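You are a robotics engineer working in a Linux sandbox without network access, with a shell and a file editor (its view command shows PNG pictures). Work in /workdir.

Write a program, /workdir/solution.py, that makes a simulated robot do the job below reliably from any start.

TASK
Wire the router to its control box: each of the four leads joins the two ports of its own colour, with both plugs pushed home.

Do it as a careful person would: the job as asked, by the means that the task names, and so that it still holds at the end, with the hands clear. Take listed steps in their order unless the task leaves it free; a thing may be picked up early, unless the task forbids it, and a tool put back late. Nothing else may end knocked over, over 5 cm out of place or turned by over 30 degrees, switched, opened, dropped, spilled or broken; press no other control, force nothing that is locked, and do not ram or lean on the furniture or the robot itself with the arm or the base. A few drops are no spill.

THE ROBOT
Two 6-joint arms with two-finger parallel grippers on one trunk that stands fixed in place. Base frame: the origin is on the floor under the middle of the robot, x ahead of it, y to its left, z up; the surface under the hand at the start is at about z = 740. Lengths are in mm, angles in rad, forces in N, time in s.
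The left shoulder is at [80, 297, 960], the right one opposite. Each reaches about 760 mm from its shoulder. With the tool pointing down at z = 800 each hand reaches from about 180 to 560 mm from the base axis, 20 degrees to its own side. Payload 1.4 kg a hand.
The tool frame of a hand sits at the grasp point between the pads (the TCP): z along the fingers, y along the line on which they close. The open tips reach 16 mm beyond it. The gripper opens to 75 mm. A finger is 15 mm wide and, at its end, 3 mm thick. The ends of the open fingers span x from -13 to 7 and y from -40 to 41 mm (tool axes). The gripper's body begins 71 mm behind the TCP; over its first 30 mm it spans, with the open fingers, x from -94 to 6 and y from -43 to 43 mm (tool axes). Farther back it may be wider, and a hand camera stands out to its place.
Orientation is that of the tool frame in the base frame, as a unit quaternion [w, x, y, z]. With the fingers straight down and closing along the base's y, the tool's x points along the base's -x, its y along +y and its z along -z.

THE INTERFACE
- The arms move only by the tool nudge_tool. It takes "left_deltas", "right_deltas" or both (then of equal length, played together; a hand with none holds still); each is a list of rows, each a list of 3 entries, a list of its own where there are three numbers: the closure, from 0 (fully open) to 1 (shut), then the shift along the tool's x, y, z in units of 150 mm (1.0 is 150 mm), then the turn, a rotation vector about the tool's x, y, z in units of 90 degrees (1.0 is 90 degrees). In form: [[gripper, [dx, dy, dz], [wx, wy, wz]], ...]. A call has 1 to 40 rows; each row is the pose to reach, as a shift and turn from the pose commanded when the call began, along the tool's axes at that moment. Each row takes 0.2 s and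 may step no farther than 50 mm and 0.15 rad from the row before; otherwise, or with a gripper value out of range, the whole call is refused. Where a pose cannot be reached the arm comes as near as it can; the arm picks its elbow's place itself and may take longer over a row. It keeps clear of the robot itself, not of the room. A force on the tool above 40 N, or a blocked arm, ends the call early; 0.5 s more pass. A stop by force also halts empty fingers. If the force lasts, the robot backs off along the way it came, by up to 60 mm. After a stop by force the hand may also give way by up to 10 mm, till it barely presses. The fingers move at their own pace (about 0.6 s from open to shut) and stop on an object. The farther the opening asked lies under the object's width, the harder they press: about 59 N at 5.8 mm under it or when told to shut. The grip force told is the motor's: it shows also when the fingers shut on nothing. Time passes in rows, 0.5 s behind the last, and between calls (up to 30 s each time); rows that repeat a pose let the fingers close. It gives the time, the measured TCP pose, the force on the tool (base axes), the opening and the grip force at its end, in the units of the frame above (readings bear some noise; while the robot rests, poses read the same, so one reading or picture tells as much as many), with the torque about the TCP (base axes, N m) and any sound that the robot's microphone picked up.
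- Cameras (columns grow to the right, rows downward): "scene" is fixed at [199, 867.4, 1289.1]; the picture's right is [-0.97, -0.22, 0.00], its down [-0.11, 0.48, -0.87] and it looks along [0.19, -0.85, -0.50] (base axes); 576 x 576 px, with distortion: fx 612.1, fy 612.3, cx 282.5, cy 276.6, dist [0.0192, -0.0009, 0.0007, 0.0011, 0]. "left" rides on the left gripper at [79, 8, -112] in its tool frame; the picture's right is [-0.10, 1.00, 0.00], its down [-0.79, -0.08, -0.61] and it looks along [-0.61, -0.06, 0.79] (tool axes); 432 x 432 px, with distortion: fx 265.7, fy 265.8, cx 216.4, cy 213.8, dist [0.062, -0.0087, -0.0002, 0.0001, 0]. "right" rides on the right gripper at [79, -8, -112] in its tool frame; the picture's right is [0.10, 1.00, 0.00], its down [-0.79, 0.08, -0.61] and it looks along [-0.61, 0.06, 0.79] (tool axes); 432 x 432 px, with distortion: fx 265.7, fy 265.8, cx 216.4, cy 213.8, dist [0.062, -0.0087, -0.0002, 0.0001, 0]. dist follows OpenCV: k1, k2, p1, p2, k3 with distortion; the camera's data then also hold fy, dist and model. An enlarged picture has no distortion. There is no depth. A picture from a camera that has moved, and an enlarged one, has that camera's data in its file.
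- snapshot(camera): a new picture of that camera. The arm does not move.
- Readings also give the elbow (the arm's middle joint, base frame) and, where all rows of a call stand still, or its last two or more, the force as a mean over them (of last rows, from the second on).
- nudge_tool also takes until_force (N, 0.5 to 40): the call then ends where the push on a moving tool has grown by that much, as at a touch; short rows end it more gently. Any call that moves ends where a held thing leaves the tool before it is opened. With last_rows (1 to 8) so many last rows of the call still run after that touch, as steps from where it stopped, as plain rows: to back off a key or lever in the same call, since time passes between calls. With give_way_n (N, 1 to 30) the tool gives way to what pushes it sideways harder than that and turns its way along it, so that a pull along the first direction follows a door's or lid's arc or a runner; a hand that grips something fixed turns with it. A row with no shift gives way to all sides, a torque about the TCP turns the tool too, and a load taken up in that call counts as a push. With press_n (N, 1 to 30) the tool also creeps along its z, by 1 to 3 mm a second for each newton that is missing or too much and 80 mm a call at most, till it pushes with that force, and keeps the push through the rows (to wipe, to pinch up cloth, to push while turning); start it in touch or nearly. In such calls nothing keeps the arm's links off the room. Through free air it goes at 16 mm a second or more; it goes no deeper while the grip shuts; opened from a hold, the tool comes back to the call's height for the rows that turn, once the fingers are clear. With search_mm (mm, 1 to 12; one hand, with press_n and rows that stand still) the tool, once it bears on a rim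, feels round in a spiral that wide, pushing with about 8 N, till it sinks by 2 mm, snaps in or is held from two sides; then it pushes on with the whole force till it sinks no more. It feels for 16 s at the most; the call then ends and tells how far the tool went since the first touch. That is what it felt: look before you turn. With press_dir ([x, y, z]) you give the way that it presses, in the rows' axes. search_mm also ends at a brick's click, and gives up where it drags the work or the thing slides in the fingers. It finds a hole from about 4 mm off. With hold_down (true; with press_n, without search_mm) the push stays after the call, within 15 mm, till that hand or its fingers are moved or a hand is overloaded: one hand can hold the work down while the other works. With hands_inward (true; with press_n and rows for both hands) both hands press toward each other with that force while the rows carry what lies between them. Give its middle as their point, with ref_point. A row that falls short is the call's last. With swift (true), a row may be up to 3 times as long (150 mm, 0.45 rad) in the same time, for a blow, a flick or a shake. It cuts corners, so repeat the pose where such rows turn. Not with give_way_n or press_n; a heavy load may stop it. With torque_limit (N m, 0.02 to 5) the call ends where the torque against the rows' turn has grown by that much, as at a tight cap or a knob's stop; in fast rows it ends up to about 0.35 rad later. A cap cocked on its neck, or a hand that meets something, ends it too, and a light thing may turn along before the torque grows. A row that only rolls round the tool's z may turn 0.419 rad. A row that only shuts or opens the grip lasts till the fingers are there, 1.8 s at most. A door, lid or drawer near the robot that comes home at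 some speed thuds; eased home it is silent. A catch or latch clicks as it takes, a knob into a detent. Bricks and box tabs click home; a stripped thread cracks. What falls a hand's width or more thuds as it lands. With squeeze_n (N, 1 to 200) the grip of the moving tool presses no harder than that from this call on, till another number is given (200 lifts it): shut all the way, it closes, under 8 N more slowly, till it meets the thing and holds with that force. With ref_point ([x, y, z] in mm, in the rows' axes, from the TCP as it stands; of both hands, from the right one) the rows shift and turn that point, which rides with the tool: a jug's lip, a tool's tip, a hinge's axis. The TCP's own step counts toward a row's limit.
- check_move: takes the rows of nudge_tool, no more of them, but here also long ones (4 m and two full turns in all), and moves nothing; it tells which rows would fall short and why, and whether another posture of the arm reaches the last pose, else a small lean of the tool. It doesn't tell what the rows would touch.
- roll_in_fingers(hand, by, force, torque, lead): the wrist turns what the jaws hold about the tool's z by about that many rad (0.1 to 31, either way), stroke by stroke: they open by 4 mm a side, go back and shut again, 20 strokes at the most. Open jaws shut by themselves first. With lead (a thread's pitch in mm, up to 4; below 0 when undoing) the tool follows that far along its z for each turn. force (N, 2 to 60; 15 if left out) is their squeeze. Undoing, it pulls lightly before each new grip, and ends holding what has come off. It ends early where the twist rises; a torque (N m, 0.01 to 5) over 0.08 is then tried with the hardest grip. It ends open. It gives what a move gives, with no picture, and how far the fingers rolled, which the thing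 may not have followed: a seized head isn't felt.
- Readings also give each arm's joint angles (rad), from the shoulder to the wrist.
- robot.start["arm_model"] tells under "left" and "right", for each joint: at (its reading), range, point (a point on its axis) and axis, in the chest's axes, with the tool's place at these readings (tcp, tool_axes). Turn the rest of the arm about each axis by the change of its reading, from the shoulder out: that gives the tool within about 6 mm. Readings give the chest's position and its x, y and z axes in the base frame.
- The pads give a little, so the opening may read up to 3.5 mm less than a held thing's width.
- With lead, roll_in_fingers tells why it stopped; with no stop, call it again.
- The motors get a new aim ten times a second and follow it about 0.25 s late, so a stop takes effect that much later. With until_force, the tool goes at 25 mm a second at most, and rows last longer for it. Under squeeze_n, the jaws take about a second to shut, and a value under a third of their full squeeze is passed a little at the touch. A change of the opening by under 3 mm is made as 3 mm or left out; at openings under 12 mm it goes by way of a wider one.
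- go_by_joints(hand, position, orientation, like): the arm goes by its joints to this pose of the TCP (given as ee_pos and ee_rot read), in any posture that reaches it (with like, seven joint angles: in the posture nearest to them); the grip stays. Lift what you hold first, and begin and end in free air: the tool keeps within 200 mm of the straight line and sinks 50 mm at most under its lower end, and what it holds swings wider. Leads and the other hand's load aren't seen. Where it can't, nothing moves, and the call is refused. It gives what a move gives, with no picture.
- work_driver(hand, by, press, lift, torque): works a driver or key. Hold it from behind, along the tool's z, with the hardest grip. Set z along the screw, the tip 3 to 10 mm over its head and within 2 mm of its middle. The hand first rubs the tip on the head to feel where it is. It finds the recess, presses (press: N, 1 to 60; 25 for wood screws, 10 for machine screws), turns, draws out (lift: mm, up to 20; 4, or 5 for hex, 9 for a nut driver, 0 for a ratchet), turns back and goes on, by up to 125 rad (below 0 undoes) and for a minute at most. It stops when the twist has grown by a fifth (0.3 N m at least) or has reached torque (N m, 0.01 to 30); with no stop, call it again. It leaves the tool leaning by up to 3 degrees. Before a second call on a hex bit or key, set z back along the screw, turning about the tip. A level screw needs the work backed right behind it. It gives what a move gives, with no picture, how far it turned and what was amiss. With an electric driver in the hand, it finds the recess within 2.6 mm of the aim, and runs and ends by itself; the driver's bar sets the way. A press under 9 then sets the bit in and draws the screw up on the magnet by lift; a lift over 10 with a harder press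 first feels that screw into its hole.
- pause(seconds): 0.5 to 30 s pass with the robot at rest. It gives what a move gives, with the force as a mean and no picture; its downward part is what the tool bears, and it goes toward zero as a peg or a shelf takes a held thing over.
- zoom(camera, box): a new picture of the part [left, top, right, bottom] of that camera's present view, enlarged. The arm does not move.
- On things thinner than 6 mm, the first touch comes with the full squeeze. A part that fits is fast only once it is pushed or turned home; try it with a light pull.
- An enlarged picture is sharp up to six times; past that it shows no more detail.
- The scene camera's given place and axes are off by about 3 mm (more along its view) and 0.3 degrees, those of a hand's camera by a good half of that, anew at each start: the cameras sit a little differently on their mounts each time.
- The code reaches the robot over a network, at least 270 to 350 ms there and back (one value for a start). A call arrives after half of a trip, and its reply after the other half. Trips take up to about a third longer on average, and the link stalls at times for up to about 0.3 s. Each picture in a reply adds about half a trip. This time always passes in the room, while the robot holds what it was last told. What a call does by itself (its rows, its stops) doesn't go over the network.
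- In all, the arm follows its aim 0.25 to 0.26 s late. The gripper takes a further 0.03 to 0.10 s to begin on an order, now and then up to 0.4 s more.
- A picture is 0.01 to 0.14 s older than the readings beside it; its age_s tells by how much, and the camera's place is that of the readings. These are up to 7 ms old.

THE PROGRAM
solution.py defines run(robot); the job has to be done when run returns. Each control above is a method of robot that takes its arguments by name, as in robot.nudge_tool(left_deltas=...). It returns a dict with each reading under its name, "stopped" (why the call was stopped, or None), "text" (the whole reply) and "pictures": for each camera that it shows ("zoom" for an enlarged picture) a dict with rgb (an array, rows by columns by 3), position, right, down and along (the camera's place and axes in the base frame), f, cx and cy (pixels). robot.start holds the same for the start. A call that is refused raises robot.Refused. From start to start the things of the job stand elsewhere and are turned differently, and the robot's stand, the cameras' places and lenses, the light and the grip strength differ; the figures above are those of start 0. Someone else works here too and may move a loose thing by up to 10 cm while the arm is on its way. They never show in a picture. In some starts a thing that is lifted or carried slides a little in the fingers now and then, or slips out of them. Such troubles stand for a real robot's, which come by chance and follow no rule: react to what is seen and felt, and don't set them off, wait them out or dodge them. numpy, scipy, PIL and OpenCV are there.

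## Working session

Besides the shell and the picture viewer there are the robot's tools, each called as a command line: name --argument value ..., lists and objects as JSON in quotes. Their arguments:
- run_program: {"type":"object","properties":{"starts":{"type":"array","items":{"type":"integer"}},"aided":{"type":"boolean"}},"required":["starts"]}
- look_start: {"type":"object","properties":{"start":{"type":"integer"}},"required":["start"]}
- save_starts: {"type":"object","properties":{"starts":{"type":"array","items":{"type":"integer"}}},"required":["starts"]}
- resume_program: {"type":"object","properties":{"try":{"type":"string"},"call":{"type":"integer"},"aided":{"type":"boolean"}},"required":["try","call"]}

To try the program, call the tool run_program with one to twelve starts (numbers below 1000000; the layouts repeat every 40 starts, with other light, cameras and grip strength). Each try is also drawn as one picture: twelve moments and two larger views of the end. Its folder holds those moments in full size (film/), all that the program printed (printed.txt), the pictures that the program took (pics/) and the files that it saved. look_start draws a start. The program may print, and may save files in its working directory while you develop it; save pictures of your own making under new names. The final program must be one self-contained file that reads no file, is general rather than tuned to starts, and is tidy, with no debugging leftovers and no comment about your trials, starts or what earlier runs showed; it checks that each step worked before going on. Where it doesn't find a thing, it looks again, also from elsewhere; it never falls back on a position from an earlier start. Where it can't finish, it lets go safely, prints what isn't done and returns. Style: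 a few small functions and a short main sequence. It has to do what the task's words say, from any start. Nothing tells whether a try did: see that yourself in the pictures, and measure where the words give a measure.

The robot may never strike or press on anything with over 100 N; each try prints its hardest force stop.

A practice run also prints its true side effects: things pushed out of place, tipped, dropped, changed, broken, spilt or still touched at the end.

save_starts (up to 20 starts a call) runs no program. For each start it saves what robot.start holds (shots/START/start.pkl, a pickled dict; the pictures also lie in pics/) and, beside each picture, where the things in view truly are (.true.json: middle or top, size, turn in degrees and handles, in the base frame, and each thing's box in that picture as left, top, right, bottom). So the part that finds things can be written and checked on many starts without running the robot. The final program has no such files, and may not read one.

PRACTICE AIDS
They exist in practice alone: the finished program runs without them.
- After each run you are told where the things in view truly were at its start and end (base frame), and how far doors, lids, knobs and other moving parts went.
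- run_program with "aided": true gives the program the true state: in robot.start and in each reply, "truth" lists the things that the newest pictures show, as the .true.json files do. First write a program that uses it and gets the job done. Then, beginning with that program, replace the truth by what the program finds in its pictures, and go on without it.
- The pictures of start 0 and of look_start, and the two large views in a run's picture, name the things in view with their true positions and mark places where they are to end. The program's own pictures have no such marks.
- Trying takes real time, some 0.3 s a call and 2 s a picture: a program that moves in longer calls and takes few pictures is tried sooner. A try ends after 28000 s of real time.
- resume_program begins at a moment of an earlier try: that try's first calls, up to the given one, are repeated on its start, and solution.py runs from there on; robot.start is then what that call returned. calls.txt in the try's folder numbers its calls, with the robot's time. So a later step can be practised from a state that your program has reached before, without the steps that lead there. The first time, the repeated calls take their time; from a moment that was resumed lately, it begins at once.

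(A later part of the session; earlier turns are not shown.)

```bash
cd /workdir; sed -n 1,420p solution.py
```

```text
"""Wires the router to its control box: each lead's two plugs go into the ports of its colour.

Plugs and ports are found by fitting their outlines in the hand cameras' pictures. Each plug is taken from
the table, steered into its port by sight and pushed home; at the end all ports are checked.
Lengths are in mm, angles in rad, forces in N.
"""
import collections
import functools
import itertools

import cv2
import numpy as np
from scipy import ndimage
from scipy.optimize import nnls
from scipy.spatial.transform import Rotation

X, Y, Z = np.eye(3)
inv = np.linalg.inv
norm = np.linalg.norm


# ---------------------------------------------------------------- geometry

def pose(place=(0, 0, 0), turn=(0, 0, 0)):
    """A 4x4 transform from a place and a rotation vector or matrix."""
    T = np.eye(4)
    turn = np.asarray(turn, float)
    T[:3, :3] = turn if turn.ndim == 2 else cv2.Rodrigues(turn)[0]
    T[:3, 3] = place
    return T


def rotvec(T):
    return Rotation.from_matrix(T[:3, :3]).as_rotvec()


def carry(T, points):
    return np.asarray(points, float) @ T[:3, :3].T + T[:3, 3]


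def gap(A, B):
    """The shift and turn, in the outer frame, that lead from pose A to pose B."""
    return np.r_[B[:3, 3] - A[:3, 3], rotvec(B @ inv(A))]


def shifted(T, step):
    """Pose T shifted, and turned about its own place, along the outer axes."""
    step = np.r_[step, np.zeros(6 - len(step))]
    return pose(T[:3, 3] + step[:3], pose(turn=step[3:])[:3, :3] @ T[:3, :3])


def heading(T):
    return np.arctan2(T[1, 0], T[0, 0])


def hand_pose(place, yaw, tilt):
    """The tool with its fingers down, tipped forward by tilt and facing yaw."""
    return pose(place, yaw * Z) @ pose(turn=(np.pi - tilt) * Y)


class Chain:
    """The kinematics of one arm."""
    JOINTS = [0, 1, 3, 4, 5, 6]

    def __init__(self, start, side):
        model = start["arm_model"][side]
        self.at, self.range, points, axes = (np.array(model[key], float)[self.JOINTS]
                                             for key in ("at", "range", "point", "axis"))
        chest = pose(start["chest position"], np.array(start["chest axes"]).T)
        self.points = carry(chest, points)
        self.axes = axes @ chest[:3, :3].T / norm(axes, axis=1)[:, None]
        self.tool = chest @ pose(model["tcp"], Rotation.from_matrix(np.array(model["tool_axes"]).T).as_matrix())

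    def forward(self, q):
        """The tool's pose and its Jacobian (mm and rad)."""
        T, points, axes = np.eye(4), [], []
        for point, axis, angle in zip(self.points, self.axes, q - self.at):
            points.append(carry(T, point))
            axes.append(T[:3, :3] @ axis)
            T = T @ pose(point, axis * angle) @ pose(-point)
        T = T @ self.tool
        return T, np.c_[np.cross(axes, T[:3, 3] - np.array(points)), axes].T

    def inverse(self, T, q, margin=0.0):
        """Joint angles for a pose, and by how much (mm) they miss it.

        With a margin, the joints stay that far from their stops and the elbow stays bent.
        """
        weight = np.array([1, 1, 1, 200, 200, 200])
        low, high = self.range[:, 0] + margin, self.range[:, 1] - margin
        low[2] += 0.38 * (margin > 0)
        for _ in range(30):
            here, J = self.forward(q)
            miss, J = gap(here, T) * weight, J * weight[:, None]
            pull = J.T @ miss
            J[:, (q <= low) & (pull < 0) | (q >= high) & (pull > 0)] = 0
            step = np.linalg.solve(J.T @ J + 20 * np.eye(6), J.T @ miss)
            q, last = np.clip(q + step / max(1, abs(step).max() / 0.3), low, high), q
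            if abs(q - last).max() < 2e-5:
                break
        return q, norm(miss)


# ---------------------------------------------------------------- pictures

COLOURS = {  # hue, its tolerance (degrees), least saturation
    "yellow": (49, 11, 0.52), "red": (358, 16, 0.48), "green": (133, 30, 0.38), "blue": (222, 18, 0.52)}


class View:
    """A picture with its camera. T is the camera's pose as the arm reads it."""

    def __init__(self, reply):
        picture = next(iter(reply["pictures"].values()))
        self.rgb = picture["rgb"].astype(np.float32)
        self.size = np.array(self.rgb.shape[1::-1])
        axes = np.array([picture["right"], picture["down"], picture["along"]]).T
        self.T = pose(picture["position"], Rotation.from_matrix(axes).as_matrix())
        self.f = np.array([picture["f"], picture.get("fy", picture["f"])])
        self.centre = np.array([picture["cx"], picture["cy"]])
        self.k1, self.k2 = picture.get("dist", np.zeros(2))[:2]
        self.hsv = cv2.cvtColor(cv2.GaussianBlur(self.rgb, (0, 0), 0.7) / 255, cv2.COLOR_RGB2HSV)
        self.masks = {colour: self.mask(*limits) for colour, limits in COLOURS.items()}
        r, g, b = self.layers = np.moveaxis(cv2.GaussianBlur(self.rgb, (0, 0), 0.6), -1, 0)
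        self.strengths = {"red": r - np.maximum(g, b), "green": g - np.maximum(r, b),
                          "blue": b - np.maximum(r, g), "yellow": np.minimum(r, g) - b}

    def mask(self, hue, tolerance, saturation):
        h, s, v = np.moveaxis(self.hsv, -1, 0)
        vivid = (s * np.maximum(1, v / 0.65) > saturation) & (v > 0.13)
        return (vivid & (abs((h - hue + 180) % 360 - 180) < tolerance)).astype(np.float32)

    def project(self, points):
        """Pixels of points given in the camera's frame."""
        flat = points[..., :2] / np.maximum(points[..., 2:], 1)
        r2 = np.minimum((flat ** 2).sum(-1, keepdims=True), 3)
        return self.centre + self.f * flat * (1 + self.k1 * r2 + self.k2 * r2 ** 2)

    def pixels(self, points):
        """Pixels of points given in the base frame."""
        return self.project(carry(inv(self.T), points))


def sample(image, pixels, outside=0.0):
    return ndimage.map_coordinates(image, [pixels[..., 1], pixels[..., 0]], order=1, cval=outside)


def find_edges(view, colour, pixels, normals, reach, faint):
    """How far out along each normal the nearest border of that colour lies (nan: none).

    With faint, any contrast counts where the colour's own border is lost in reflections.
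    """
    steps = np.arange(-reach - 4, reach + 4.01, 0.5)
    lines, rows = pixels[:, None] + steps[:, None] * normals[:, None], np.arange(len(pixels))

    def slope(level):
        return ndimage.gaussian_filter1d(level, 1.6, axis=1, order=1)

    def nearest(contrast, allowed):
        mid = contrast[:, 8:-8]
        peaks = allowed & (mid > contrast[:, 7:-9]) & (mid >= contrast[:, 9:-7])
        at = np.argmin(np.where(peaks, abs(steps[8:-8]), 1e9), axis=1)
        a, b, c = (contrast[rows, at + 8 + k] for k in (-1, 0, 1))
        return np.where(peaks[rows, at], steps[at + 8] + 0.25 * (a - c) / np.minimum(a - 2 * b + c, -1e-6), np.nan)

    level = sample(view.strengths[colour], lines, np.nan)
    fall, inner, outer = -slope(level), level[:, 2:-14], level[:, 14:-2]
    offsets = nearest(fall, (fall[:, 8:-8] > 2) & (inner > 18) & (inner - outer > 16) & (outer < 0.55 * inner))
    if faint:
        change = norm([slope(sample(layer, lines, np.nan)) for layer in view.layers], axis=0)
        strong = change[:, 8:-8] > np.maximum(3, 0.5 * change[:, 8:-8].max(1, keepdims=True))
        offsets = np.where(np.isnan(offsets), nearest(change, strong), offsets)
    return offsets


def fit_outline(view, outline, guess, spread, reach, faint=0):
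    """Fits a thing's pose in the base frame to its coloured borders, up to reach pixels from guess.

    outline(view, T) lists (colour, points, pixel normals). The fit is drawn toward guess, whose
    uncertainty along and about its own axes is spread. Once the reach has shrunk to faint, faint
    borders count too. Gives the pose and the share of the outline that matched.
    """
    T, prior = guess, 1 / np.asarray(spread, float) ** 2
    for reach in [r for r in (40, 24, 16, 10, 6, 4, 3, 3) if r <= reach]:
        parts = outline(view, T)
        points, normals = (np.vstack([part[k] for part in parts]) for k in (1, 2))
        offsets = np.concatenate([find_edges(view, colour, view.pixels(carry(T, p)), n, reach, reach <= faint)
                                  for colour, p, n in parts])
        found = np.isfinite(offsets)
        if found.sum() < 12:
            return T, 0.0
        points, normals = points[found], normals[found]
        aims = (view.pixels(carry(T, points)) * normals).sum(1) + offsets[found]

        def misses(T):
            return (view.pixels(carry(T, points)) * normals).sum(1) - aims

        for scale in np.geomspace(reach / 2, max(reach / 6, 0.35), 4):
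            miss = misses(T)
            J = np.array([misses(T @ pose(e[:3], e[3:])) - miss for e in np.eye(6) * 1e-4]).T * 1e4
            weight = 1 / (1 + (miss / scale) ** 2) ** 2 / max(scale, 1) ** 2
            step = np.linalg.solve(J.T * weight @ J + np.diag(prior),
                                   -J.T @ (weight * miss) + prior * gap(np.eye(4), inv(T) @ guess))
            T = T @ pose(step[:3], step[3:])
    return T, (abs(misses(T)) < 0.8).sum() / len(found)


# ---------------------------------------------------------------- the things
# A plug's frame sits in the middle of its body's front face, a port's in its mouth; x points inward.

BODY_LENGTH, BODY_HEIGHT = 32.0, 16.0
SLEEVE_LENGTH, SLEEVE_RADII = 12.0, (5.0, 3.2)
BODY_WIDTH = {"yellow": 16.0, "red": 16.0, "green": 16.0, "blue": 18.0}
BODY_ROUND = {"yellow": 4.15, "red": 4.15, "green": 4.15, "blue": 2.85}
PIN_LENGTH = {"yellow": 10.0, "red": 10.0, "green": 14.0, "blue": 13.0}
PORT_PITCH, PLATE_HALF, STRIPE, PANEL_TOP = 46.0, (18.0, 15.0), (3.0, 13.0), 23.0
TABLE, PORT_HEIGHT = 740.0, 785.0
HOME_GAPS = (0.8, 1.3, 1.3, 1.3)  # how far a plug may seem to stand out, check by check
LYING = TABLE + BODY_HEIGHT / 2
MIDDLE = pose(-BODY_LENGTH / 2 * X)
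PORT_Y = PORT_PITCH * (1.5 - np.arange(4))


def plug_hulls(colour):
    """Points on the plug's two convex parts, its body and its sleeve."""
    k = np.arange(700) + 0.5
    height, angle = 1 - k / 350, k * np.pi * (3 - np.sqrt(5))
    ball = np.c_[height, np.sqrt(1 - height ** 2)[:, None] * np.c_[np.cos(angle), np.sin(angle)]]
    half = np.array([BODY_LENGTH, BODY_WIDTH[colour], BODY_HEIGHT]) / 2
    body = np.sign(ball) * (half - BODY_ROUND[colour]) + BODY_ROUND[colour] * ball - half[0] * X
    angle = np.linspace(0, 2 * np.pi, 48, endpoint=False)
    ring = np.c_[0 * angle, np.cos(angle), np.sin(angle)]
    sleeve = np.vstack([ring * SLEEVE_RADII[0], ring * SLEEVE_RADII[1] - SLEEVE_LENGTH * X]) - BODY_LENGTH * X
    return body, sleeve


@functools.lru_cache(None)
def plug_outline(colour):
    hulls = plug_hulls(colour)

    def outline(view, T):
        rims = []
        for hull in hulls:
            pixels = view.pixels(carry(T, hull)).astype(np.float32)
            order = cv2.convexHull(pixels, returnPoints=False)[:, 0]
            rims.append((hull[np.r_[order, order[0]]], pixels[np.r_[order, order[0]]]))
        parts = []
        for (points, pixels), (_, other), count in zip(rims, rims[::-1], (130, 50)):
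            way = np.r_[0, np.cumsum(norm(np.diff(pixels, axis=0), axis=1))]
            at = np.linspace(0, way[-1], count, endpoint=False)
            side = np.diff(pixels, axis=0)[np.searchsorted(way, at, "right") - 1]
            normals = side[:, ::-1] * [1, -1] / norm(side, axis=1)[:, None]
            points = np.array([np.interp(at, way, c) for c in points.T]).T
            free = [cv2.pointPolygonTest(other, tuple(p), True) < -2 for p in view.pixels(carry(T, points))]
            free &= points[:, 0] > 0.7 - BODY_LENGTH - SLEEVE_LENGTH
            parts.append((colour, points[free], normals[free]))
        return parts
    return outline


def on_side(outline):
    """The outline of a plug that has rolled a quarter turn."""
    roll = pose(turn=np.pi / 2 * X)
    return lambda view, T: [(colour, carry(roll, points), normals)
                            for colour, points, normals in outline(view, T @ roll)]


def panel_outline(order):
    """The borders of a panel's four plates and of the stripes on its top, from left to right."""
    (wide, high), along = PLATE_HALF, np.linspace(-0.75, 0.75, 10)[:, None]
    sides = [(s * high * Z + along * wide * Y, s * Y) for s in (1, -1)]
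    sides += [(s * wide * Y + along * high * Z, -s * Z) for s in (1, -1)]
    sides += [(x * X + PANEL_TOP * Z + along * wide * Y, s * Y) for x, s in zip(STRIPE, (-1, 1))]
    points = np.vstack([side[0] for side in sides])
    tangents = np.repeat([side[1] for side in sides], len(along), axis=0)

    def outline(view, T):
        parts = []
        for colour, y in zip(order, PORT_Y):
            side = view.pixels(carry(T, points + y * Y + tangents)) - view.pixels(carry(T, points + y * Y))
            parts.append((colour, points + y * Y, side[:, ::-1] * [-1, 1] / norm(side, axis=1)[:, None]))
        return parts
    return outline


class Panel:
    """A row of four ports: its pose, its colours from left to right, and how far each plug stands out."""

    def __init__(self, T, order):
        self.T, self.order, self.outline, self.gaps, self.arm = T, order, panel_outline(order), {}, None

    def place(self, colour):
        return pose(PORT_Y[self.order.index(colour)] * Y)

    def port(self, colour):
        return self.T @ self.place(colour)

    def blocks(self):
        """The space (lowest and highest corner) that the box behind the panel and its plugs take up."""
        plugs = [([-44 - self.gaps[colour], y - 9, -8], [0, y + 9, 8])
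                 for colour, y in zip(self.order, PORT_Y) if colour in self.gaps]
        return np.array([([0, -102, TABLE - PORT_HEIGHT], [250, 102, PANEL_TOP])] + plugs, float)


def corners(low, high):
    return np.array(list(itertools.product(*zip(low, high))), float)


def level_grid(middle, half, height, cell):
    xs, ys = (np.arange(m - h, m + h, cell) for m, h in zip(middle, half))
    return np.stack(np.broadcast_arrays(xs[:, None], ys, height), -1)


def spot_panels(view):
    """Rows of four plates in a picture, the clearest first."""
    found, cell = [], PORT_PITCH / 16
    for yaw in np.radians([0, -12, 12, -24, 24]):
        grid = carry(pose(turn=yaw * Z), level_grid((560, view.T[1, 3]), (220, 480), PORT_HEIGHT, cell))
        plates, pixels = {}, view.pixels(grid)
        for colour, mask in view.masks.items():
            level = sample(mask, pixels)
            flank = cv2.blur(level, (3, 7))
            plates[colour] = cv2.blur(level, (11, 7)) - (np.roll(flank, 9, 1) + np.roll(flank, -9, 1)) / 2
        for order in itertools.permutations(COLOURS):
            row = np.array([np.roll(plates[colour], -round(y / cell), 1) for colour, y in zip(order, PORT_Y)])
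            score = (row.mean(0) + row.min(0)) / 2
            at = np.unravel_index(score.argmax(), score.shape)
            found.append((score[at], pose(grid[at], yaw * Z), order))
    panels = []
    for score, T, order in sorted(found, key=lambda entry: -entry[0]):
        if score > 0.45 and all(norm(T[:3, 3] - panel.T[:3, 3]) > 150 for panel in panels):
            panels.append(Panel(T, order))
    return panels


def plug_pattern(yaw, cell):
    """Weights that answer to a plug seen from above: its colour on body and sleeve, none around them."""
    along, across = np.moveaxis(carry(pose(turn=-yaw * Z), level_grid((1, 1), (41, 41), 0, cell)), -1, 0)[:2]
    across = abs(across)
    zones = [(1.0, (abs(along) < 14) & (across < 6.5)), (0.3, (abs(along + 25) < 7) & (across < 2.5)),
             (-0.7, (abs(along) < 16) & (abs(across - 17) < 3)), (-0.3, (abs(along + 29) < 6) & (abs(across - 12) < 3)),
             (-0.4, (abs(along - 29) < 5) & (across < 8))]
    return sum(weight * zone / zone.sum() for weight, zone in zones).astype(np.float32)


def spot_plugs(view, colour, middle, half, hidden=(), least=0.7):
    """Where plugs of that colour seem to lie on the table within half of middle, the likeliest first.

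    hidden lists the corners of things that are to be overlooked.
    """
    mask, cell = view.masks[colour].copy(), 2.0
    for points in hidden:
        cv2.fillConvexPoly(mask, cv2.convexHull(view.pixels(points).clip(-3000, 3000).astype(np.int32)), 0)
    grid = level_grid(middle, np.add(half, 40), LYING, cell)
    disc, yaws = cv2.getStructuringElement(cv2.MORPH_ELLIPSE, (7, 7)), np.radians(np.arange(0, 360, 10))
    level = cv2.morphologyEx(sample(mask, view.pixels(grid)), cv2.MORPH_CLOSE, disc)  # fills in glare
    scores = np.array([cv2.filter2D(level, -1, plug_pattern(yaw, cell)) for yaw in yaws])
    best = scores.max(0) * (abs(grid[..., :2] - middle[:2]) <= half).all(-1)
    plugs = []
    while best.max() > least and len(plugs) < 4:
        i, j = np.unravel_index(best.argmax(), best.shape)
        plugs.append(pose(grid[i, j], yaws[scores[:, i, j].argmax()] * Z) @ inv(MIDDLE))
        away = norm(grid - grid[i, j], axis=-1)
        best[(away < 24) | (away < 70) & (best < 1)] = 0
    return plugs


def aim_at_panel(view, panel, T):
    """Shifts a rough panel pose across the picture until its plates cover their colours."""
    score, reach = 0, int(0.24 * view.f[0])
    for colour, y in zip(panel.order, PORT_Y):
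        plate = np.zeros(view.size[::-1], np.float32)
        for grow, weight in ((5, -0.8), (0, 1)):
            half = np.r_[0, np.add(PLATE_HALF, grow)]
            pixels = view.pixels(carry(T, corners(-half, half) + y * Y))
            cv2.fillConvexPoly(plate, cv2.convexHull(pixels.astype(np.int32)), weight)
        score = score + cv2.matchTemplate(np.pad(view.masks[colour], reach), plate, cv2.TM_CCORR)
    shift = np.array(cv2.minMaxLoc(score)[3]) - reach
    ray = carry(inv(view.T), T[:3, 3])
    return view.T @ pose(np.r_[shift / view.f * ray[2], 0]) @ inv(view.T) @ T


# ---------------------------------------------------------------- the arms

FULL_OPENING, SAFE_HEIGHT = 75.0, 880.0
STAND_FRONT = 207.0  # with the hand at the table, its camera has to stay ahead of the robot's stand
STIFFNESS = np.array([80, 80, 80, 10, 10, 10]) * 1e3  # of the joints, N mm / rad
FLEX = 1e-3  # how far the hand tips up per newton of push, rad
CARE = np.array([0.4, 1, 1, 30, 30, 30])  # how much a plug's errors count, per mm and rad


class Setback(Exception):
    """A step did not work out, so the plug has to be looked for anew."""


def slack(q):
    """How far friction holds each joint behind its order (rad)."""
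    return np.array([7, 14 + 19 * np.sin(abs(q[1])), 17, 16, 12, 10]) * 1e-3


def steadiest_change(J, step, lead, limit):
    """The joint change for a small step. Joints rather keep their direction, as turning round is inexact."""
    J, best = J * CARE[:, None], (np.inf, None)
    for way in np.array(list(itertools.product((1, -1), repeat=6))):
        size, miss = nnls(np.vstack([J * way, 8 * np.eye(6)]), np.r_[CARE * step, np.zeros(6)], maxiter=100)
        doubt = 0.1 * (way * limit - lead) * norm(J, axis=0)
        best = min(best, (np.hypot(miss, norm(doubt[size > 0])), way * size), key=lambda entry: entry[0])
    return best[1]


class Arm:
    """One arm, ordered joint by joint so that friction and softness can be made up for.

    Each joint's order exceeds its measured angle q by lead (friction) and load (a push that is asked for).
    """

    def __init__(self, robot, side):
        self.robot, self.side, self.chain = robot, side, Chain(robot.start, side)
        self.sign = 1 if side == "left" else -1
        self.opening, self.error, self.parked, self.tried = FULL_OPENING, np.eye(4), False, []
```

```bash
cd /workdir; sed -n 420,810p solution.py
```

```text
        self.opening, self.error, self.parked, self.tried = FULL_OPENING, np.eye(4), False, []
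        self.take(robot.start)
        self.slacken()
        self.lens = View({"pictures": {side: robot.start["pictures"][side]}})
        self.camera = inv(self.T) @ self.lens.T

    def take(self, reply):
        w, x, y, z = reply[self.side + "_ee_rot"]
        self.T = pose(reply[self.side + "_ee_pos"], Rotation.from_quat([x, y, z, w]).as_matrix())
        self.q = self.chain.inverse(self.T, np.array(reply[self.side + "_joint angles"])[Chain.JOINTS])[0]
        self.width, self.heard, self.reply = reply[self.side + "_width"], reply.get("heard") or "", reply

    def slacken(self):
        """After a stop, the robot's order is the measured pose."""
        self.order, self.lead, self.load = self.q.copy(), np.zeros(6), np.zeros(6)

    def sync(self):
        """Gives the present order anew as an absolute pose, since nudges only add to the last."""
        T = self.chain.forward(self.order)[0]
        x, y, z, w = Rotation.from_matrix(T[:3, :3]).as_quat()
        try:
            self.take(self.robot.go_by_joints(hand=self.side, position=T[:3, 3].tolist(), orientation=[w, x, y, z],
                                              like=list(self.reply[self.side + "_joint angles"])))
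        except self.robot.Refused:
            return
        self.lead = np.clip(self.order - self.q, -slack(self.q), slack(self.q))

    def play(self, orders, **options):
        """Plays joint orders, one a row. False if the robot stopped on the way."""
        steps, self.error, self.parked = [], np.eye(4), False
        for order in np.clip(orders, *self.chain.range.T):
            last = steps[-1] if steps else self.order
            step = self.chain.forward((last + order) / 2)[1] @ (order - last)
            count = int(max(norm(step[:3]) / 46, norm(step[3:]) / 0.135, abs(order - last).max() / 0.25)) + 1
            steps += list(np.linspace(last, order, count + 1)[1:])
        for first in range(0, len(steps), 40):
            origin, part = inv(self.chain.forward(self.order)[0]), steps[first:first + 40]
            rows = [[1 - self.opening / FULL_OPENING, (D[:3, 3] / 150).tolist(), (rotvec(D) * 2 / np.pi).tolist()]
                    for D in (origin @ self.chain.forward(order)[0] for order in part)]
            self.take(self.robot.nudge_tool(**{self.side + "_deltas": rows}, **options))
            self.order = part[-1]
            if self.reply["stopped"] or "out of reach" in self.reply["text"]:
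                self.slacken()
                return False
        return True

    def travel(self, *goals, speed=40.0):
        """Moves along straight lines, by speed mm a row. False if the robot stopped on the way."""
        T, q, orders = self.T, self.q, []
        for goal in goals:
            step = gap(T, goal)
            count = int(max(norm(step[:3]) / speed, norm(step[3:]) / 0.11)) + 1
            for k in range(1, count + 1):
                q, last = self.chain.inverse(shifted(T, step * k / count), q, 0.05)[0], q
                self.lead = np.where(abs(q - last) > 1e-3, np.sign(q - last) * slack(q), self.lead)
                orders.append(q + self.lead)
            T = goal
        self.load = np.zeros(6)
        return self.play(orders + orders[-1:] * 3)

    def adjust(self, part, goal, force=0, gain=0.9):
        """Moves a part that rides with the tool a little toward goal, pushing along goal's x with force."""
        J, limit, before = self.chain.forward(self.q)[1], slack(self.q), self.q
        J[:3] += np.cross(J[3:].T, part[:3, 3] - self.T[:3, 3]).T
        J = np.kron(np.eye(2), goal[:3, :3].T) @ J
        change = gain * steadiest_change(J, gap(inv(goal) @ part, np.eye(4)), self.lead, limit)
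        load = force * (J[0] / STIFFNESS + np.linalg.lstsq(J, np.r_[0, 0, 0, FLEX * Y], rcond=1e-4)[0])
        lead = np.where(abs(change) > 3e-4, 0.9 * np.sign(change) * limit + 0.1 * self.lead, self.lead)
        order = self.order + change + lead - self.lead + load - self.load
        ramp = np.linspace(self.order, order, min(int(abs(load - self.load).max() / 0.04), 11) + 2)[1:]
        self.load = load
        if self.play([*ramp, order, order]):
            moved = self.q - before
            self.lead = np.clip(lead + change - moved, -limit, limit)
            if not force:
                self.lead = np.where(abs(moved) > 1.5e-3, np.sign(moved) * limit, self.lead)

    def settle(self, part, goal, tolerance):
        """Adjusts until a part, given in the tool's frame, is at goal by the readings."""
        for _ in range(2):
            if norm(CARE * gap(inv(goal) @ self.T @ part, np.eye(4))) > tolerance:
                self.adjust(self.T @ part, goal)

    def relax(self):
        """Stops pushing."""
        order, self.load = self.order - self.load, np.zeros(6)
        self.play(np.linspace(self.order, order, 4))

    def grip(self, opening):
        self.opening = opening
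        self.play([self.order] * 5)

    def is_laden(self):
        return self.opening == 0 and 12 < self.width < 28

    def holds(self, colour):
        """Whether the fingers lie flat on the sides of a plug."""
        return self.is_laden() and -2.4 < self.width - BODY_WIDTH[colour] < 0.5

    def reaches(self, *goals):
        """Whether the tool can take these poses near the table, with room to spare in the joints."""
        q = self.chain.at
        for goal in goals:
            q, miss = self.chain.inverse(goal, q, 0.1)
            if miss > 0.5 or (goal @ self.camera)[0, 3] < STAND_FRONT:
                return False
        return True

    def look(self, points=None, margin=0):
        """A picture, enlarged to the given points."""
        if points is None:
            reply = self.robot.snapshot(camera=self.side)
        else:
            self.lens.T = self.error @ self.T @ self.camera
            pixels = np.clip(self.lens.pixels(points), 0, self.lens.size)
            half = np.clip(np.ptp(pixels, axis=0).max() / 2 + margin, 36, self.lens.size.min() / 2)
            middle = np.clip((pixels.min(0) + pixels.max(0)) / 2, half, self.lens.size - half)
            reply = self.robot.zoom(camera=self.side, box=np.r_[middle - half, middle + half].round().tolist())
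        view = View(reply)
        view.T = self.error @ self.T @ self.camera
        return view

    def rise(self, goal):
        """Goes up above everything on the table, and from there to goal."""
        up = shifted(self.T, max(SAFE_HEIGHT - self.T[2, 3], 0) * Z)
        self.opening = FULL_OPENING if self.T[2, 3] > SAFE_HEIGHT - 20 else self.opening
        arrived = self.travel(up, goal)
        self.sync()
        return arrived

    def park(self):
        if not self.parked:
            self.parked = self.rise(hand_pose((290, 470 * self.sign, 1010), 0.3 * self.sign, 0.1))


# ---------------------------------------------------------------- finding things

def plug_corners(plug):
    return carry(plug, corners((-44, -9, -8), (8, 9, 8)))


def best_fit(fits):
    return max(fits, key=lambda fit: fit[1])


def fit_lying(view, colour, guess):
    """The pose of a plug that lies about there, and the share of its outline that is seen."""
    reach, outline = 8 * view.f[0] / norm(guess[:3, 3] - view.T[:3, 3]), plug_outline(colour)
    shapes = [outline] if BODY_WIDTH[colour] == BODY_HEIGHT else [outline, on_side(outline)]
    T, share = best_fit(fit_outline(view, shape, guess, [15, 15, 15, 0.07, 0.07, 0.3], reach) for shape in shapes)
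    return T, share * (abs(gap(guess @ MIDDLE, T @ MIDDLE)[2]) < 30)


def on_table(view, plug):
    """Where the line of sight to a plug's middle comes down to the height of a lying plug."""
    eye, middle = view.T[:3, 3], (plug @ MIDDLE)[:3, 3]
    return eye + (middle - eye) * (LYING - eye[2]) / (middle[2] - eye[2])


def in_line(view, plug, other):
    """A plug's pose turned about the eye until it covers another, as if the camera leaned."""
    eye = view.T[:3, 3]
    a, b = ((T @ MIDDLE)[:3, 3] - eye for T in (plug, other))
    return pose(eye, np.cross(a, b) / norm(a) / norm(b)) @ pose(-eye) @ plug


def with_sleeve(view, colour, T, share):
    """Marks a plug's fit down, to half at most, if its sleeve does not show."""
    sleeve = carry(T, np.linspace(-36, -46, 6)[:, None] * X)
    return T, share * (0.5 + 0.5 * sample(view.masks[colour], view.pixels(sleeve)).mean())


def take_turn(arms, arm):
    """Gets the other arm out of this one's way."""
    next(other for other in arms if other is not arm).park()
    return arm


def overlook(arm, x, y):
    """Takes a wide picture of the table in front of a panel at about x, y."""
    arm.rise(hand_pose((250, y, 1020), 0, np.arctan2(x - 135, 315) - 0.56))
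    if arm.width < FULL_OPENING - 5:
        arm.grip(FULL_OPENING)
    return arm.look()


def level(eye, T):
    """The turn about the eye that makes a panel seen at T level and brings it to its true height."""
    error = np.eye(4)
    for _ in range(3):
        slopes = np.cross([T[:3, 3] - eye, T[:3, 1]], Z)[:, :2]
        turn = pose(eye, np.r_[np.linalg.solve(slopes, [PORT_HEIGHT - T[2, 3], -T[2, 1]]), 0]) @ pose(-eye)
        T, error = turn @ T, turn @ error
    return error


def measure_gaps(view, panel, T):
    """Notes which ports of a panel seen at T hold a plug, and how far each stands out."""
    panel.gaps = {}
    for colour in COLOURS:
        port, fits = T @ panel.place(colour), []
        for out, play in ((0, 0), (4, 0), (4, 1), (8, 1), (12, 1)):  # a plug that stands out may droop
            spread = [3, 0.3 + 0.6 * play, 0.3, 0.02, 0.02 + 0.03 * play, 0.1]
            plug, share = fit_outline(view, plug_outline(colour), port @ pose(-out * X), spread, 4)
            fits.append(with_sleeve(view, colour, plug, share - 0.08 * play))
        plug, score = best_fit(fits)
        if score > 0.27:
            panel.gaps[colour] = -(inv(port) @ plug)[0, 3]


def measure_panel(arm, view, panel):
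    """Measures a panel from above, and learns from it how the camera truly leans."""
    spread = [30, 30, 30, 0.1, 0.1, 0.1]
    rough = fit_outline(view, panel.outline, aim_at_panel(view, panel, panel.T), spread, 6)[0]
    close = arm.look(carry(rough, corners((-45, -100, -15), (15, 100, 23))))
    T, share = fit_outline(close, panel.outline, rough, spread, 10)
    if share < 0.4:
        return False
    measure_gaps(close, panel, T)
    arm.error = level(view.T[:3, 3], T)
    view.T, T = arm.error @ view.T, arm.error @ T
    panel.T = pose(T[:3, 3], heading(T) * Z)
    return True


def find_panels(arms):
    """Both panels, the left one first."""
    panels = []
    for (x, y), arm in itertools.product([(650, 170), (560, 60), (650, 320), (480, 200)], arms):
        view = overlook(take_turn(arms, arm), x, y * arm.sign)
        panel = next((panel for panel in spot_panels(view)
                      if all(norm(panel.T[:3, 3] - known.T[:3, 3]) > 150 for known in panels)), None)
        if panel and measure_panel(arm, view, panel):
            panels.append(panel)
        if len(panels) == 2:
            panels.sort(key=lambda panel: -panel.T[1, 3])
            panels[0].arm, panels[1].arm = arms
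            return panels
    raise Setback("the two rows of ports were not found")


def survey(arms, panel, aside=0):
    """Measures a panel anew, from further aside if need be, and gives a wide picture of the table before it."""
    for shift in (aside, aside + 60, aside - 60):
        view = overlook(take_turn(arms, panel.arm), panel.T[0, 3], panel.T[1, 3] + shift * panel.arm.sign)
        if measure_panel(panel.arm, view, panel):
            break
    return view


def spot_loose(view, colour, panels, viewed):
    """Where plugs of that colour seem to lie in the survey of one panel."""
    hidden = [carry(panel.T, corners(low - margin, high + margin)) for panel in panels for low, high in panel.blocks()
              for margin in [np.array([2, 2, 2] if panel is viewed else [15, 30, 5])]]
    return spot_plugs(view, colour, viewed.T[:3, 3] - 130 * X, (190, 380), hidden)


def by_span(panels):
    """The colours, from the lead whose ports are closest together on."""
    return sorted(COLOURS, key=lambda colour: panels[0].port(colour)[1, 3] - panels[1].port(colour)[1, 3])


def lead_order(view, panels):
    """The colours from the lead nearest to the ports on, so that none gets covered. The widest span comes last."""
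    table = level_grid(panels[0].T[:2, 3] - (130, 160), (125, 300), TABLE, 3)
    seen = {colour: sample(mask, view.pixels(table)).sum(1) + 1e-6 for colour, mask in view.masks.items()}
    *others, widest = by_span(panels)
    return sorted(others, key=lambda colour: -np.average(table[:, 0, 0], weights=seen[colour])) + [widest]


def port_order(arms, panels):
    """The ports, lead by lead. A plug goes in before a cable that would cover it or push it off the table's edge."""
    views, ports = {panel: survey(arms, panel) for panel in panels[::-1]}, []
    order = lead_order(views[panels[0]], panels)

    def lying(colours, before, inward, radius):
        place = carry(panel.port(colour), (-before, -inward * panel.arm.sign, LYING - PORT_HEIGHT))
        return [other for other in colours if any(norm((plug @ MIDDLE)[:3, 3] - place) < radius
                                                  for plug in spot_loose(views[panel], other, panels, panel))]

    for colour, panel in itertools.product(order, panels):
        outward = panel.order[::-panel.arm.sign]
        first = lying(outward[:outward.index(colour)], 85, 45, 72)
        if colour == by_span(panels)[0] and [name for name, box in ports if box is not panel].count(colour):
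            first += lying(order[-1:], 220, 0, 60)  # the slackest lead's loop will swing out this far
        ports += [(name, panel) for name in first + [colour] if (name, panel) not in ports]
    return ports


def measure_lying(arm, colour, rough):
    """Takes a close look at a spotted plug, which may point either way. None if it is no plug."""
    view, flipped = arm.look(plug_corners(rough), 12), rough @ MIDDLE @ pose(turn=np.pi * Z) @ inv(MIDDLE)
    plug, score = best_fit(with_sleeve(view, colour, *fit_lying(view, colour, guess)) for guess in (rough, flipped))
    return pose(on_table(view, plug), heading(plug) * Z) @ inv(MIDDLE) if score > 0.42 else None


def find_plug(arms, panels, panel, colour):
    """The loose plug farthest toward a panel's side (None if one sits in the port), and the picture that shows it."""
    for viewed, aside in itertools.product([panel] + [p for p in panels if p is not panel], (0, 110, -110)):
        view, found = survey(arms, viewed, aside), None
        if colour in panel.gaps:
            return None, view
        for rough in spot_loose(view, colour, panels, viewed):
            if found is None or (rough[1, 3] - found[1, 3]) * panel.arm.sign > 100:
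                plug = measure_lying(viewed.arm, colour, rough)
                found = found if plug is None else plug
        if found is not None:
            return found, view
    raise Setback("no loose plug was seen")


# ---------------------------------------------------------------- taking a plug and laying it down

GRASP = hand_pose((-24, 0, 12.5), 0, np.radians(32))  # the tool in the frame of the plug it holds
ROLLS = [MIDDLE @ pose(7 * Z, 0.2 * Y) @ pose(turn=roll * X) @ inv(MIDDLE) for roll in (1.1, -1.1)]  # to tip it over
Grasp = collections.namedtuple("Grasp", "cost pose opening firm")


def hand_points(opening):
    """Points on the fingers, the gripper's body and the camera, in the tool's frame."""
    fingers = np.linspace((8, -5, opening / 2 + 3, 16), (8, -70, opening / 2 + 28, -58), 7)
    return np.array([(x, y, z) for back, front, half, z in [*fingers, (6, -94, 45, -72), (105, 70, 22, -100)]
                     for x in np.linspace(back, front, 4) for y in (-half, 0, half)])


def tip_points(opening, width):
    """Points that the fingertips pass as they shut on a plug, in the tool's frame."""
    return np.array([(x, side * y, 16) for x in (-5, 2, 8) for side in (1, -1)
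                     for y in np.linspace(width / 2, opening / 2 + 3, 9)])


def clearance(points, panels):
    """How near the points come to the boxes and to what is plugged into them."""
    return min(np.maximum(low - local, local - high).max(1).min()
               for panel in panels for local in [carry(inv(panel.T), points)] for low, high in panel.blocks())


def clutter(view, colour, plug):
    """A function that tells how deep points, given in a lying plug's frame, reach into the other leads.

    Cables are taken to be as high as they look wide; whatever looks much wider is a plug.
    """
    def inside(region):
        return cv2.distanceTransform(region.astype(np.uint8), cv2.DIST_L2, 3) * pixel

    pixel = norm(plug[:3, 3] - view.T[:3, 3]) / view.f[0]
    heights = 2 * np.max([inside(mask) for name, mask in view.masks.items() if name != colour], axis=0)
    heights[inside(heights < 11) < 7.5] = BODY_HEIGHT

    def depth(points):
        below = view.pixels(carry(plug, points * (X + Y) - 4 * Z))
        return np.maximum(sample(heights, below) - BODY_HEIGHT / 2 - points[:, 2], 0)
    return depth


@functools.lru_cache(None)
def grasps(width):
    """Ways to take a lying plug, the plainest first.

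    The hand may stand swung against the plug, as the fingers turn it, and leave less room on either side.
    It may also lean or stay high, but such a grasp is only firm enough to lay the plug elsewhere.
    """
    ways, stances = [], [(0, 3), (0, 7), (11, 2), (-11, 2), (22, 0.5), (-22, 0.5)]
    for swing, (lean, above), left, right in itertools.product(np.linspace(-45, 45, 13), stances, *[(7.5, 3, 0)] * 2):
        turn = pose(turn=np.radians(lean) * X) @ pose(turn=np.radians(swing) * Z)
        T = pose((left - right) / 2 * Y) @ MIDDLE @ turn @ inv(MIDDLE) @ GRASP
        opening = width + left + right + 0.36 * abs(swing) + 0.14 * abs(lean)
        lift = above - BODY_HEIGHT / 2 - carry(T, tip_points(opening, width))[:, 2].min()
        cost = abs(swing) + abs(lean) / 2 + 4 * lift + 1.4 * (15 - left - right) + 5 * (0 in (left, right))
        if lift < 4.4:
            ways.append(Grasp(cost, shifted(T, lift * Z), opening, (lean, above) == stances[0]))
    return sorted(ways, key=lambda way: way.cost)


def best_grasp(arm, colour, plug, panels, room=7, depth=None):
    """The easiest new way to take a plug, with so much room (mm) to the boxes and least depth in other leads."""
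    best, width = Grasp(np.inf, GRASP, 0, False), BODY_WIDTH[colour]
    reaches = functools.lru_cache(None)(lambda turn: arm.reaches(plug @ way.pose, shifted(plug @ way.pose, 60 * Z)))
    for way in grasps(width):
        if way.cost > best.cost:
            break
        cost = way.cost + 6 * max(room - clearance(carry(plug @ way.pose, hand_points(way.opening)), panels), 0)
        cost += 20 * sum(norm(gap(T, plug @ way.pose) * [1, 1, 1, 200, 200, 200]) < 45 for T in arm.tried)
        if depth:
            cost += 10 * depth(carry(way.pose, tip_points(way.opening, width))).max()
        if cost < best.cost and reaches(way.pose[:3, :3].tobytes()):
            best = way._replace(cost=cost)
    return best


def reaches_port(arm, port):
```

```bash
cd /workdir; sed -n 810,1187p solution.py
```

```text
def reaches_port(arm, port):
    return arm.reaches(*(port @ pose(x * X) @ GRASP for x in (-70, 30)))


def plugging_arm(arms, panel, colour, preferred):
    return max(arms, key=lambda arm: (reaches_port(arm, panel.port(colour)), arm is preferred))


def choose_arm(arms, colour, plug, port, panels):
    """The arm that takes the plug most easily, best one that also reaches the port."""
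    costs = {arm: best_grasp(arm, colour, plug, panels).cost + 10 * (arm.sign * (port[1, 3] + plug[1, 3]) < 0)
             + 45 * (not reaches_port(arm, port)) for arm in arms}
    if min(costs.values()) == np.inf:
        raise Setback("the plug is out of reach")
    return min(arms, key=costs.get)


def upright(arm, plug):
    """Where the readings will put a plug seen from here once the hand is at it.

    A lying plug looks leaning by as much as the hand is turned from where it is read.
    """
    flat, middle, tool = pose(turn=heading(plug) * Z), (plug @ MIDDLE)[:3, 3], arm.T[:3, 3]
    lean = pose(turn=np.clip(rotvec(plug @ inv(flat)), -0.1, 0.1))
    return pose(tool + carry(inv(lean), middle - tool)) @ lean @ flat @ inv(MIDDLE)


def see_lying(arm, colour, plug, doubt):
    """Looks again for a plug that lay there, give or take doubt (mm). Gives its pose and the picture."""
    view = arm.look(plug_corners(plug), doubt + 10)
    spots = spot_plugs(view, colour, on_table(view, plug), (1.4 * doubt,) * 2, least=0.5)
    guesses = spots + [in_line(view, plug, spot) for spot in spots] + [plug @ pose(y * Y) for y in (0, 4, -4)]
    seen, share = best_fit((T, share * (norm(gap(plug, T)[:3]) < doubt) * (T[:3, 0] @ plug[:3, 0] > 0.8))
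                           for T, share in (fit_lying(view, colour, guess) for guess in guesses))
    if share < 0.4:
        raise Setback("the plug is not where it was seen")
    return seen, view


def hover(arm, colour, plug, panels, room):
    """Looks at a lying plug from above. Gives its pose, the grasp, and how far to draw it back before lifting it."""
    way = best_grasp(arm, colour, plug, panels, room)
    arm.rise(plug @ pose((-35, 0, 100)) @ way.pose)
    try:
        seen, view = see_lying(arm, colour, plug, 70)
    except Setback:
        arm.tried.append(plug @ way.pose)  # so that the next look is from elsewhere
        raise
    if norm(gap(plug, upright(arm, seen))[:2]) > 35:  # it has been moved
        plug = pose(np.r_[upright(arm, seen)[:2, 3], LYING], heading(seen) * Z)
    depth = clutter(view, colour, seen)
    way = best_grasp(arm, colour, plug, panels, room, depth)
    if way.cost == np.inf:
        raise Setback("the plug is out of reach")
    arm.tried.append(plug @ way.pose)
    crossed = depth(np.linspace((-15, 0, -8), (PIN_LENGTH[colour] + 8, 0, -8), 40)).max() > 1
    backs = (back for back in (40, 25) if crossed
             and clearance(carry(plug @ way.pose @ inv(GRASP) @ pose(-back * X) @ GRASP, hand_points(20)), panels) > 7)
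    return seen, way, next(backs, 0)


def close_in(arm, colour, seen, way):
    """Brings the open fingers down around a lying plug, looking again on the way."""
    arm.opening = way.opening
    for height in (50, 26):
        if not arm.travel(shifted(upright(arm, seen), height * Z) @ way.pose, speed=height / 2):
            raise Setback("the hand met something")
        seen = see_lying(arm, colour, seen, 18)[0]
    goal = upright(arm, seen)
    for height in (17, 9, 0):
        arm.adjust(arm.T @ inv(way.pose), shifted(goal, height * Z), gain=1)
    arm.settle(inv(way.pose), goal, 1.8)
    if (arm.T @ inv(way.pose))[2, 3] > goal[2, 3] + 4.5:
        raise Setback("the fingers do not get down beside the plug")


def pick(arm, colour, plug, panels, room):
    """Takes a lying plug, draws it out from under a cable that crosses its front, and lifts it. True if firmly."""
    seen, way, back = hover(arm, colour, plug, panels, room)
    close_in(arm, colour, seen, way)
    arm.grip(0)
    if not arm.is_laden():
        raise Setback("the fingers did not shut on the plug")
    if back:
        arm.travel(arm.T @ inv(GRASP) @ pose((-back, 0, 6)) @ GRASP, speed=8)
    arm.travel(shifted(arm.T, 60 * Z), speed=15)
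    return way.firm


def let_go(arm):
    if arm.opening == 0:
        arm.grip(max(arm.width + 11, 28))
    arm.travel(arm.T @ pose(-45 * Z), speed=12)


def resting_place(arm, plugger, view, colour, plug, port, panels):
    """A free place, from beside a lying plug to before its port, where one arm can lay it and the plugger take it.

    A plug that is held across its narrow way is laid down rolled, so that it tips onto its wide side.
    As its cable may twist it back, it is rolled now this way, now that.
    """
    depth, patch = clutter(view, colour, plug), level_grid((-18, 0), (30, 27), -BODY_HEIGHT / 2, 3).reshape(-1, 3)
    middle, hand, places = (plug @ MIDDLE)[:3, 3], carry(GRASP, hand_points(33)), []
    rolls = ROLLS[::(-1) ** len(arm.tried)] if arm.width < BODY_WIDTH[colour] - 2.4 else [np.eye(4)]
    for away, part, turned in itertools.product(range(55, 190, 8), np.linspace(0, 1, 7), (1, 0.75, 0.5, 0.25, 0)):
        spot = np.array([port[0, 3] - away, middle[1] + part * (port[1, 3] - middle[1]), LYING])
        place = pose(spot, turned * heading(plug) * Z) @ inv(MIDDLE)
        cost = abs(norm(spot - middle) - 30) / 4 + 15 * (1 - turned) * abs(heading(plug))
        cost += 60 * depth(carry(inv(plug) @ place, patch)).mean()
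        for rank, roll in enumerate(rolls):
            room = clearance(np.vstack([carry(place, hand), carry(place @ roll, hand)]), panels)
            places.append((cost + 40 * rank + 6 * max(14 - room, 0), place, place @ roll))
    places.sort(key=lambda entry: entry[0])
    return next((laid for _, place, laid in places
                 if all(mover.reaches(shifted(T @ GRASP, -20 * X), T @ GRASP, shifted(T @ GRASP, 60 * Z))
                        for mover, T in ((arm, laid), (plugger, place)))), plug)


def put_down(arm, held, place):
    """Lays the held plug on the table."""
    goal = shifted(place @ inv(held), 4 * Z)
    arm.travel(shifted(goal, 60 * Z), speed=20)
    arm.travel(goal, speed=10)


# ---------------------------------------------------------------- plugging in

class Insertion:
    """A plug on its way into a port, both followed in the hand's pictures.

    held is the plug's pose in the tool's frame, T the panel's as the arm sees it from where it stands.
    """

    def __init__(self, arm, panel, colour):
        self.arm, self.panel, self.colour = arm, panel, colour
        self.held, self.T, self.length, self.entered = inv(GRASP), panel.T, PIN_LENGTH[colour], False

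    def port(self):
        return self.T @ self.panel.place(self.colour)

    def tip(self):
        return self.arm.T @ self.held @ pose(self.length * X)

    def goal(self, tip):
        """The tool's pose that puts the pin's tip there in the port's frame."""
        return self.port() @ pose(tip - self.length * X) @ inv(self.held)

    def move(self, tip, speed):
        """Takes the pin's tip there, allowing for the hand's being turned from where it is read, as the panel shows."""
        step, lean = gap(self.arm.T, self.goal(tip))[:3], self.T[:3, :3] @ self.panel.T[:3, :3].T
        self.T = shifted(self.T, lean.T @ step - step)
        return self.arm.travel(self.goal(tip), speed=speed)

    def outline(self, view, T):
        """The held plug's outline. The pad on the camera's side hides a little of it."""
        parts, half = plug_outline(self.colour)(view, T), self.arm.width / 2
        body = parts[0][1]
        covered = (carry(inv(self.arm.T) @ T, body)[:, 0] < 3) & (body[:, 1] * self.arm.camera[1, 3] > 0)
        body[covered, 1] = body[covered, 1].clip(-half, half)
        return parts

    def fit_held(self, view, reach, slid=0):
        guess, spread = self.arm.T @ self.held @ pose(slid * X), [4, 1.5, 4, 0.02, 0.1, 0.02]
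        T, share = fit_outline(view, self.outline, guess, spread, reach, reach)
        return inv(self.arm.T) @ T, share - (reach + abs(slid)) / 400

    def see_plug(self, view=None):
        """Measures how the plug sits in the fingers, unless the given picture shows it unmoved."""
        if not self.arm.holds(self.colour):
            raise Setback("the plug does not lie flat between the fingers")
        if view:
            held, share = self.fit_held(view, 4)
            ends = [self.length * X, -BODY_LENGTH * X]
            if share > 0.55 and abs(carry(held, ends) - carry(self.held, ends)).max() < 1:
                return view
        view = self.arm.look(plug_corners(self.arm.T @ self.held), 12)
        held, share = best_fit(self.fit_held(view, *start) for start in ((6, 0), (6, 4), (6, -4), (16, 0), (40, 0)))
        if share < 0.3:
            raise Setback("the plug is not clearly seen in the fingers")
        self.held = held
        return view

    def inspect(self):
        """Checks the plug just lifted. Held midway between the fingers, it shows how far aside the camera sits."""
        view = self.see_plug()
        top = view.pixels(carry(self.arm.T @ self.held, level_grid((-18, 0), (13, 5), BODY_HEIGHT / 2, 1)))
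        if any(sample(view.masks[other] * (view.strengths[other] > 20), top).mean() > 0.08
               for other in COLOURS if other != self.colour):
            raise Setback("another lead is caught between the fingers")
        aside = pose(-(self.held @ MIDDLE)[1, 3] * Y)
        self.arm.camera, self.held = aside @ self.arm.camera, aside @ self.held

    def see_panel(self, afresh=False):
        if afresh:
            view = self.arm.look()
            self.T = aim_at_panel(view, self.panel, self.T)
        else:
            inward = -np.sign(self.panel.place(self.colour)[1, 3]) * 20
            view = self.arm.look(carry(self.port(), corners((0, inward - 70, -15), (0, inward + 70, 23))))
        spread = [10, 10, 10, 0.1, 0.1, 0.1]
        T, share = best_fit(fit_outline(view, self.panel.outline, self.T @ pose(y * Y), spread, reach)
                            for y, reach in ((0, 10), (0, 40), (8, 16), (-8, 16)))
        if share > 0.15:
            self.T = T
            return view
        if afresh:
            raise Setback("the panel is not clearly seen")
        return self.see_panel(afresh=True)

    def look(self):
        """The pin's tip in the port's frame. Notes whether it is in the hole."""
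        self.see_plug(self.see_panel())
        tip = (inv(self.port()) @ self.tip())[:3, 3]
        self.entered = tip[0] > 2.5 and norm(tip[1:]) < 1.4
        return tip

    def check_hold(self):
        """Makes sure that the plug can go in as it is held. Gives the room that the fingers will have to the box."""
        home = self.panel.port(self.colour) @ inv(self.held)
        room = clearance(carry(home, hand_points(BODY_WIDTH[self.colour])), [self.panel])
        if room < 0 or not self.arm.reaches(home):
            raise Setback("the plug sits badly in the fingers")
        return room

    def bring(self):
        """Carries the plug high, so that its cable clears the others, and lowers it toward its port."""
        self.check_hold()
        if not self.move((-45, 0, 110), 20):
            raise Setback("the way to the port was cut short")
        self.arm.sync()
        self.see_panel(afresh=True)
        self.see_plug()
        self.check_hold()
        self.move((-28, 0, 40), 15)

    def withdraw(self):
        """Draws the plug back and up, if it is before its port."""
        if norm(gap(self.tip(), self.port())[:3]) < 60:
            self.arm.travel(self.goal((-30, 0, 0)), self.goal((-40, 0, 70)), speed=12)

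    def retake(self):
        """Takes hold of a plug that sits in its port but is not home."""
        depth = (self.length - self.panel.gaps.pop(self.colour)) * X
        self.arm.rise(self.goal(depth + (-45, 0, 110)))
        self.see_panel(afresh=True)
        self.arm.opening = 30
        for height in (50, 26):
            self.move(depth + height * Z, height / 2)
            self.see_panel()
        for height in (17, 9, 0):
            self.arm.adjust(self.tip(), self.port() @ pose(depth + height * Z), gain=1)
        self.see_panel()
        self.arm.settle(self.held, self.goal(depth) @ self.held, 1.8)
        self.arm.grip(0)
        self.see_plug()

    def enter(self, offset):
        """Feeds the pin into the hole, always moving forward. False if it has missed."""
        self.move(offset - 20 * X, 10)
        for _ in range(10):
            tip = self.look()
            miss = norm((tip - offset)[1:])
            if self.entered or tip[0] > 0 and miss < 0.6:
                break
            depth = 3 if miss < 0.6 and tip[0] > -5 else min(tip[0] + max(1.5, -tip[0] / 2), 3)
            self.arm.adjust(self.tip(), self.port() @ pose(offset + depth * X))
        for force in (8, 12):
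            if not self.entered:
                self.arm.adjust(self.tip(), self.port() @ pose(offset + 3 * X), force)
                self.look()
        return self.entered

    def find_hole(self):
        """Tries the hole's middle first, then a little to each side."""
        for offset in np.array([(0, 0, 0), (0, 0, 0), (0, 0, 1.2), (0, 0, -1.2), (0, 1.2, 0), (0, -1.2, 0)]):
            if self.enter(offset):
                return
            self.arm.relax()
            self.move(offset - 38 * X, 10)
            self.arm.sync()
        raise Setback("the pin does not find the hole")

    def push(self):
        """Pushes ever harder until the plug snaps home, or is seen at home under a hard push."""
        self.check_hold()
        tip = (inv(self.port()) @ self.tip())[:3, 3]
        for force in (10, 19, 25, 30, 34):
            self.arm.adjust(self.tip(), self.port() @ pose(tip + np.clip(self.length - tip[0], 0, 4) * X), force, 0.8)
            snapped, tip = "snap" in self.arm.heard, self.look()
            if snapped and tip[0] > self.length - 3 or force >= 25 and tip[0] > self.length - 0.3:
                self.entered = True
                if self.check_hold() < 4:
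                    raise Setback("the box may have stopped the fingers short")
                self.panel.gaps[self.colour] = 0.0
                return
            if not self.entered and tip[0] < 4:
                break
        raise Setback("the plug does not go home")


# ---------------------------------------------------------------- the job

def reseat(arms, panel, colour):
    """Pushes home a plug that sits in its port."""
    arm = plugging_arm(arms, panel, colour, panel.arm)
    insertion = Insertion(take_turn(arms, arm), panel, colour)
    try:
        insertion.retake()
        insertion.push()
    finally:
        arm.relax()
        let_go(arm)


def fetch_and_plug(arms, panels, panel, colour, plug, view, room):
    """Takes a lying plug and plugs it in. Failing that, lays it where it is easier to take."""
    port = panel.port(colour)
    arm = take_turn(arms, choose_arm(arms, colour, plug, port, panels))
    plugger, insertion = plugging_arm(arms, panel, colour, arm), Insertion(arm, panel, colour)
    try:
        firm = pick(arm, colour, plug, panels, room)
        insertion.inspect()
        if not firm:
            raise Setback("the plug needs a better place for a firm grasp")
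        if arm is not plugger:
            raise Setback("only the other arm reaches the port")
        insertion.bring()
        insertion.find_hole()
        insertion.push()
    finally:
        arm.relax()
        if arm.is_laden() and not insertion.entered:
            insertion.withdraw()
            put_down(arm, insertion.held, resting_place(arm, plugger, view, colour, plug, port, panels))
        let_go(arm)


def connect(arms, panels, panel, colour):
    """Tries until a port has its plug, keeping more or less room (mm) to the boxes each time."""
    for arm in arms:
        arm.tried = []
    for room in (7, 7, 10, 4, 13):
        try:
            plug, view = find_plug(arms, panels, panel, colour)
            if plug is None:
                reseat(arms, panel, colour)
            else:
                fetch_and_plug(arms, panels, panel, colour, plug, view, room)
            return
        except (Setback, panel.arm.robot.Refused) as reason:
            print(f"{colour} plug, {panel.arm.side} box: {reason}")


def wire(arms, panels):
    """Plugs lead after lead, then checks all ports and goes over those that are not home. Gives what is left."""
    ports = pending = port_order(arms, panels)
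    for limit in HOME_GAPS:
        for colour, panel in pending:
            connect(arms, panels, panel, colour)
        for panel in panels:
            survey(arms, panel)
        pending = [(colour, panel) for colour, panel in ports if panel.gaps.get(colour, np.inf) > limit]
        if not pending:
            break
    return [f"{colour} plug at the {panel.arm.side} box" for colour, panel in pending]


def run(robot):
    arms = [Arm(robot, "left"), Arm(robot, "right")]
    try:
        for arm in arms:
            arm.sync()
        undone = wire(arms, find_panels(arms))
    except (Setback, robot.Refused) as reason:
        undone = [f"the wiring, as {reason}"]
    for arm in arms:
        arm.park()
    print("Not done: " + "; ".join(undone) if undone else "All eight plugs are home.")
```

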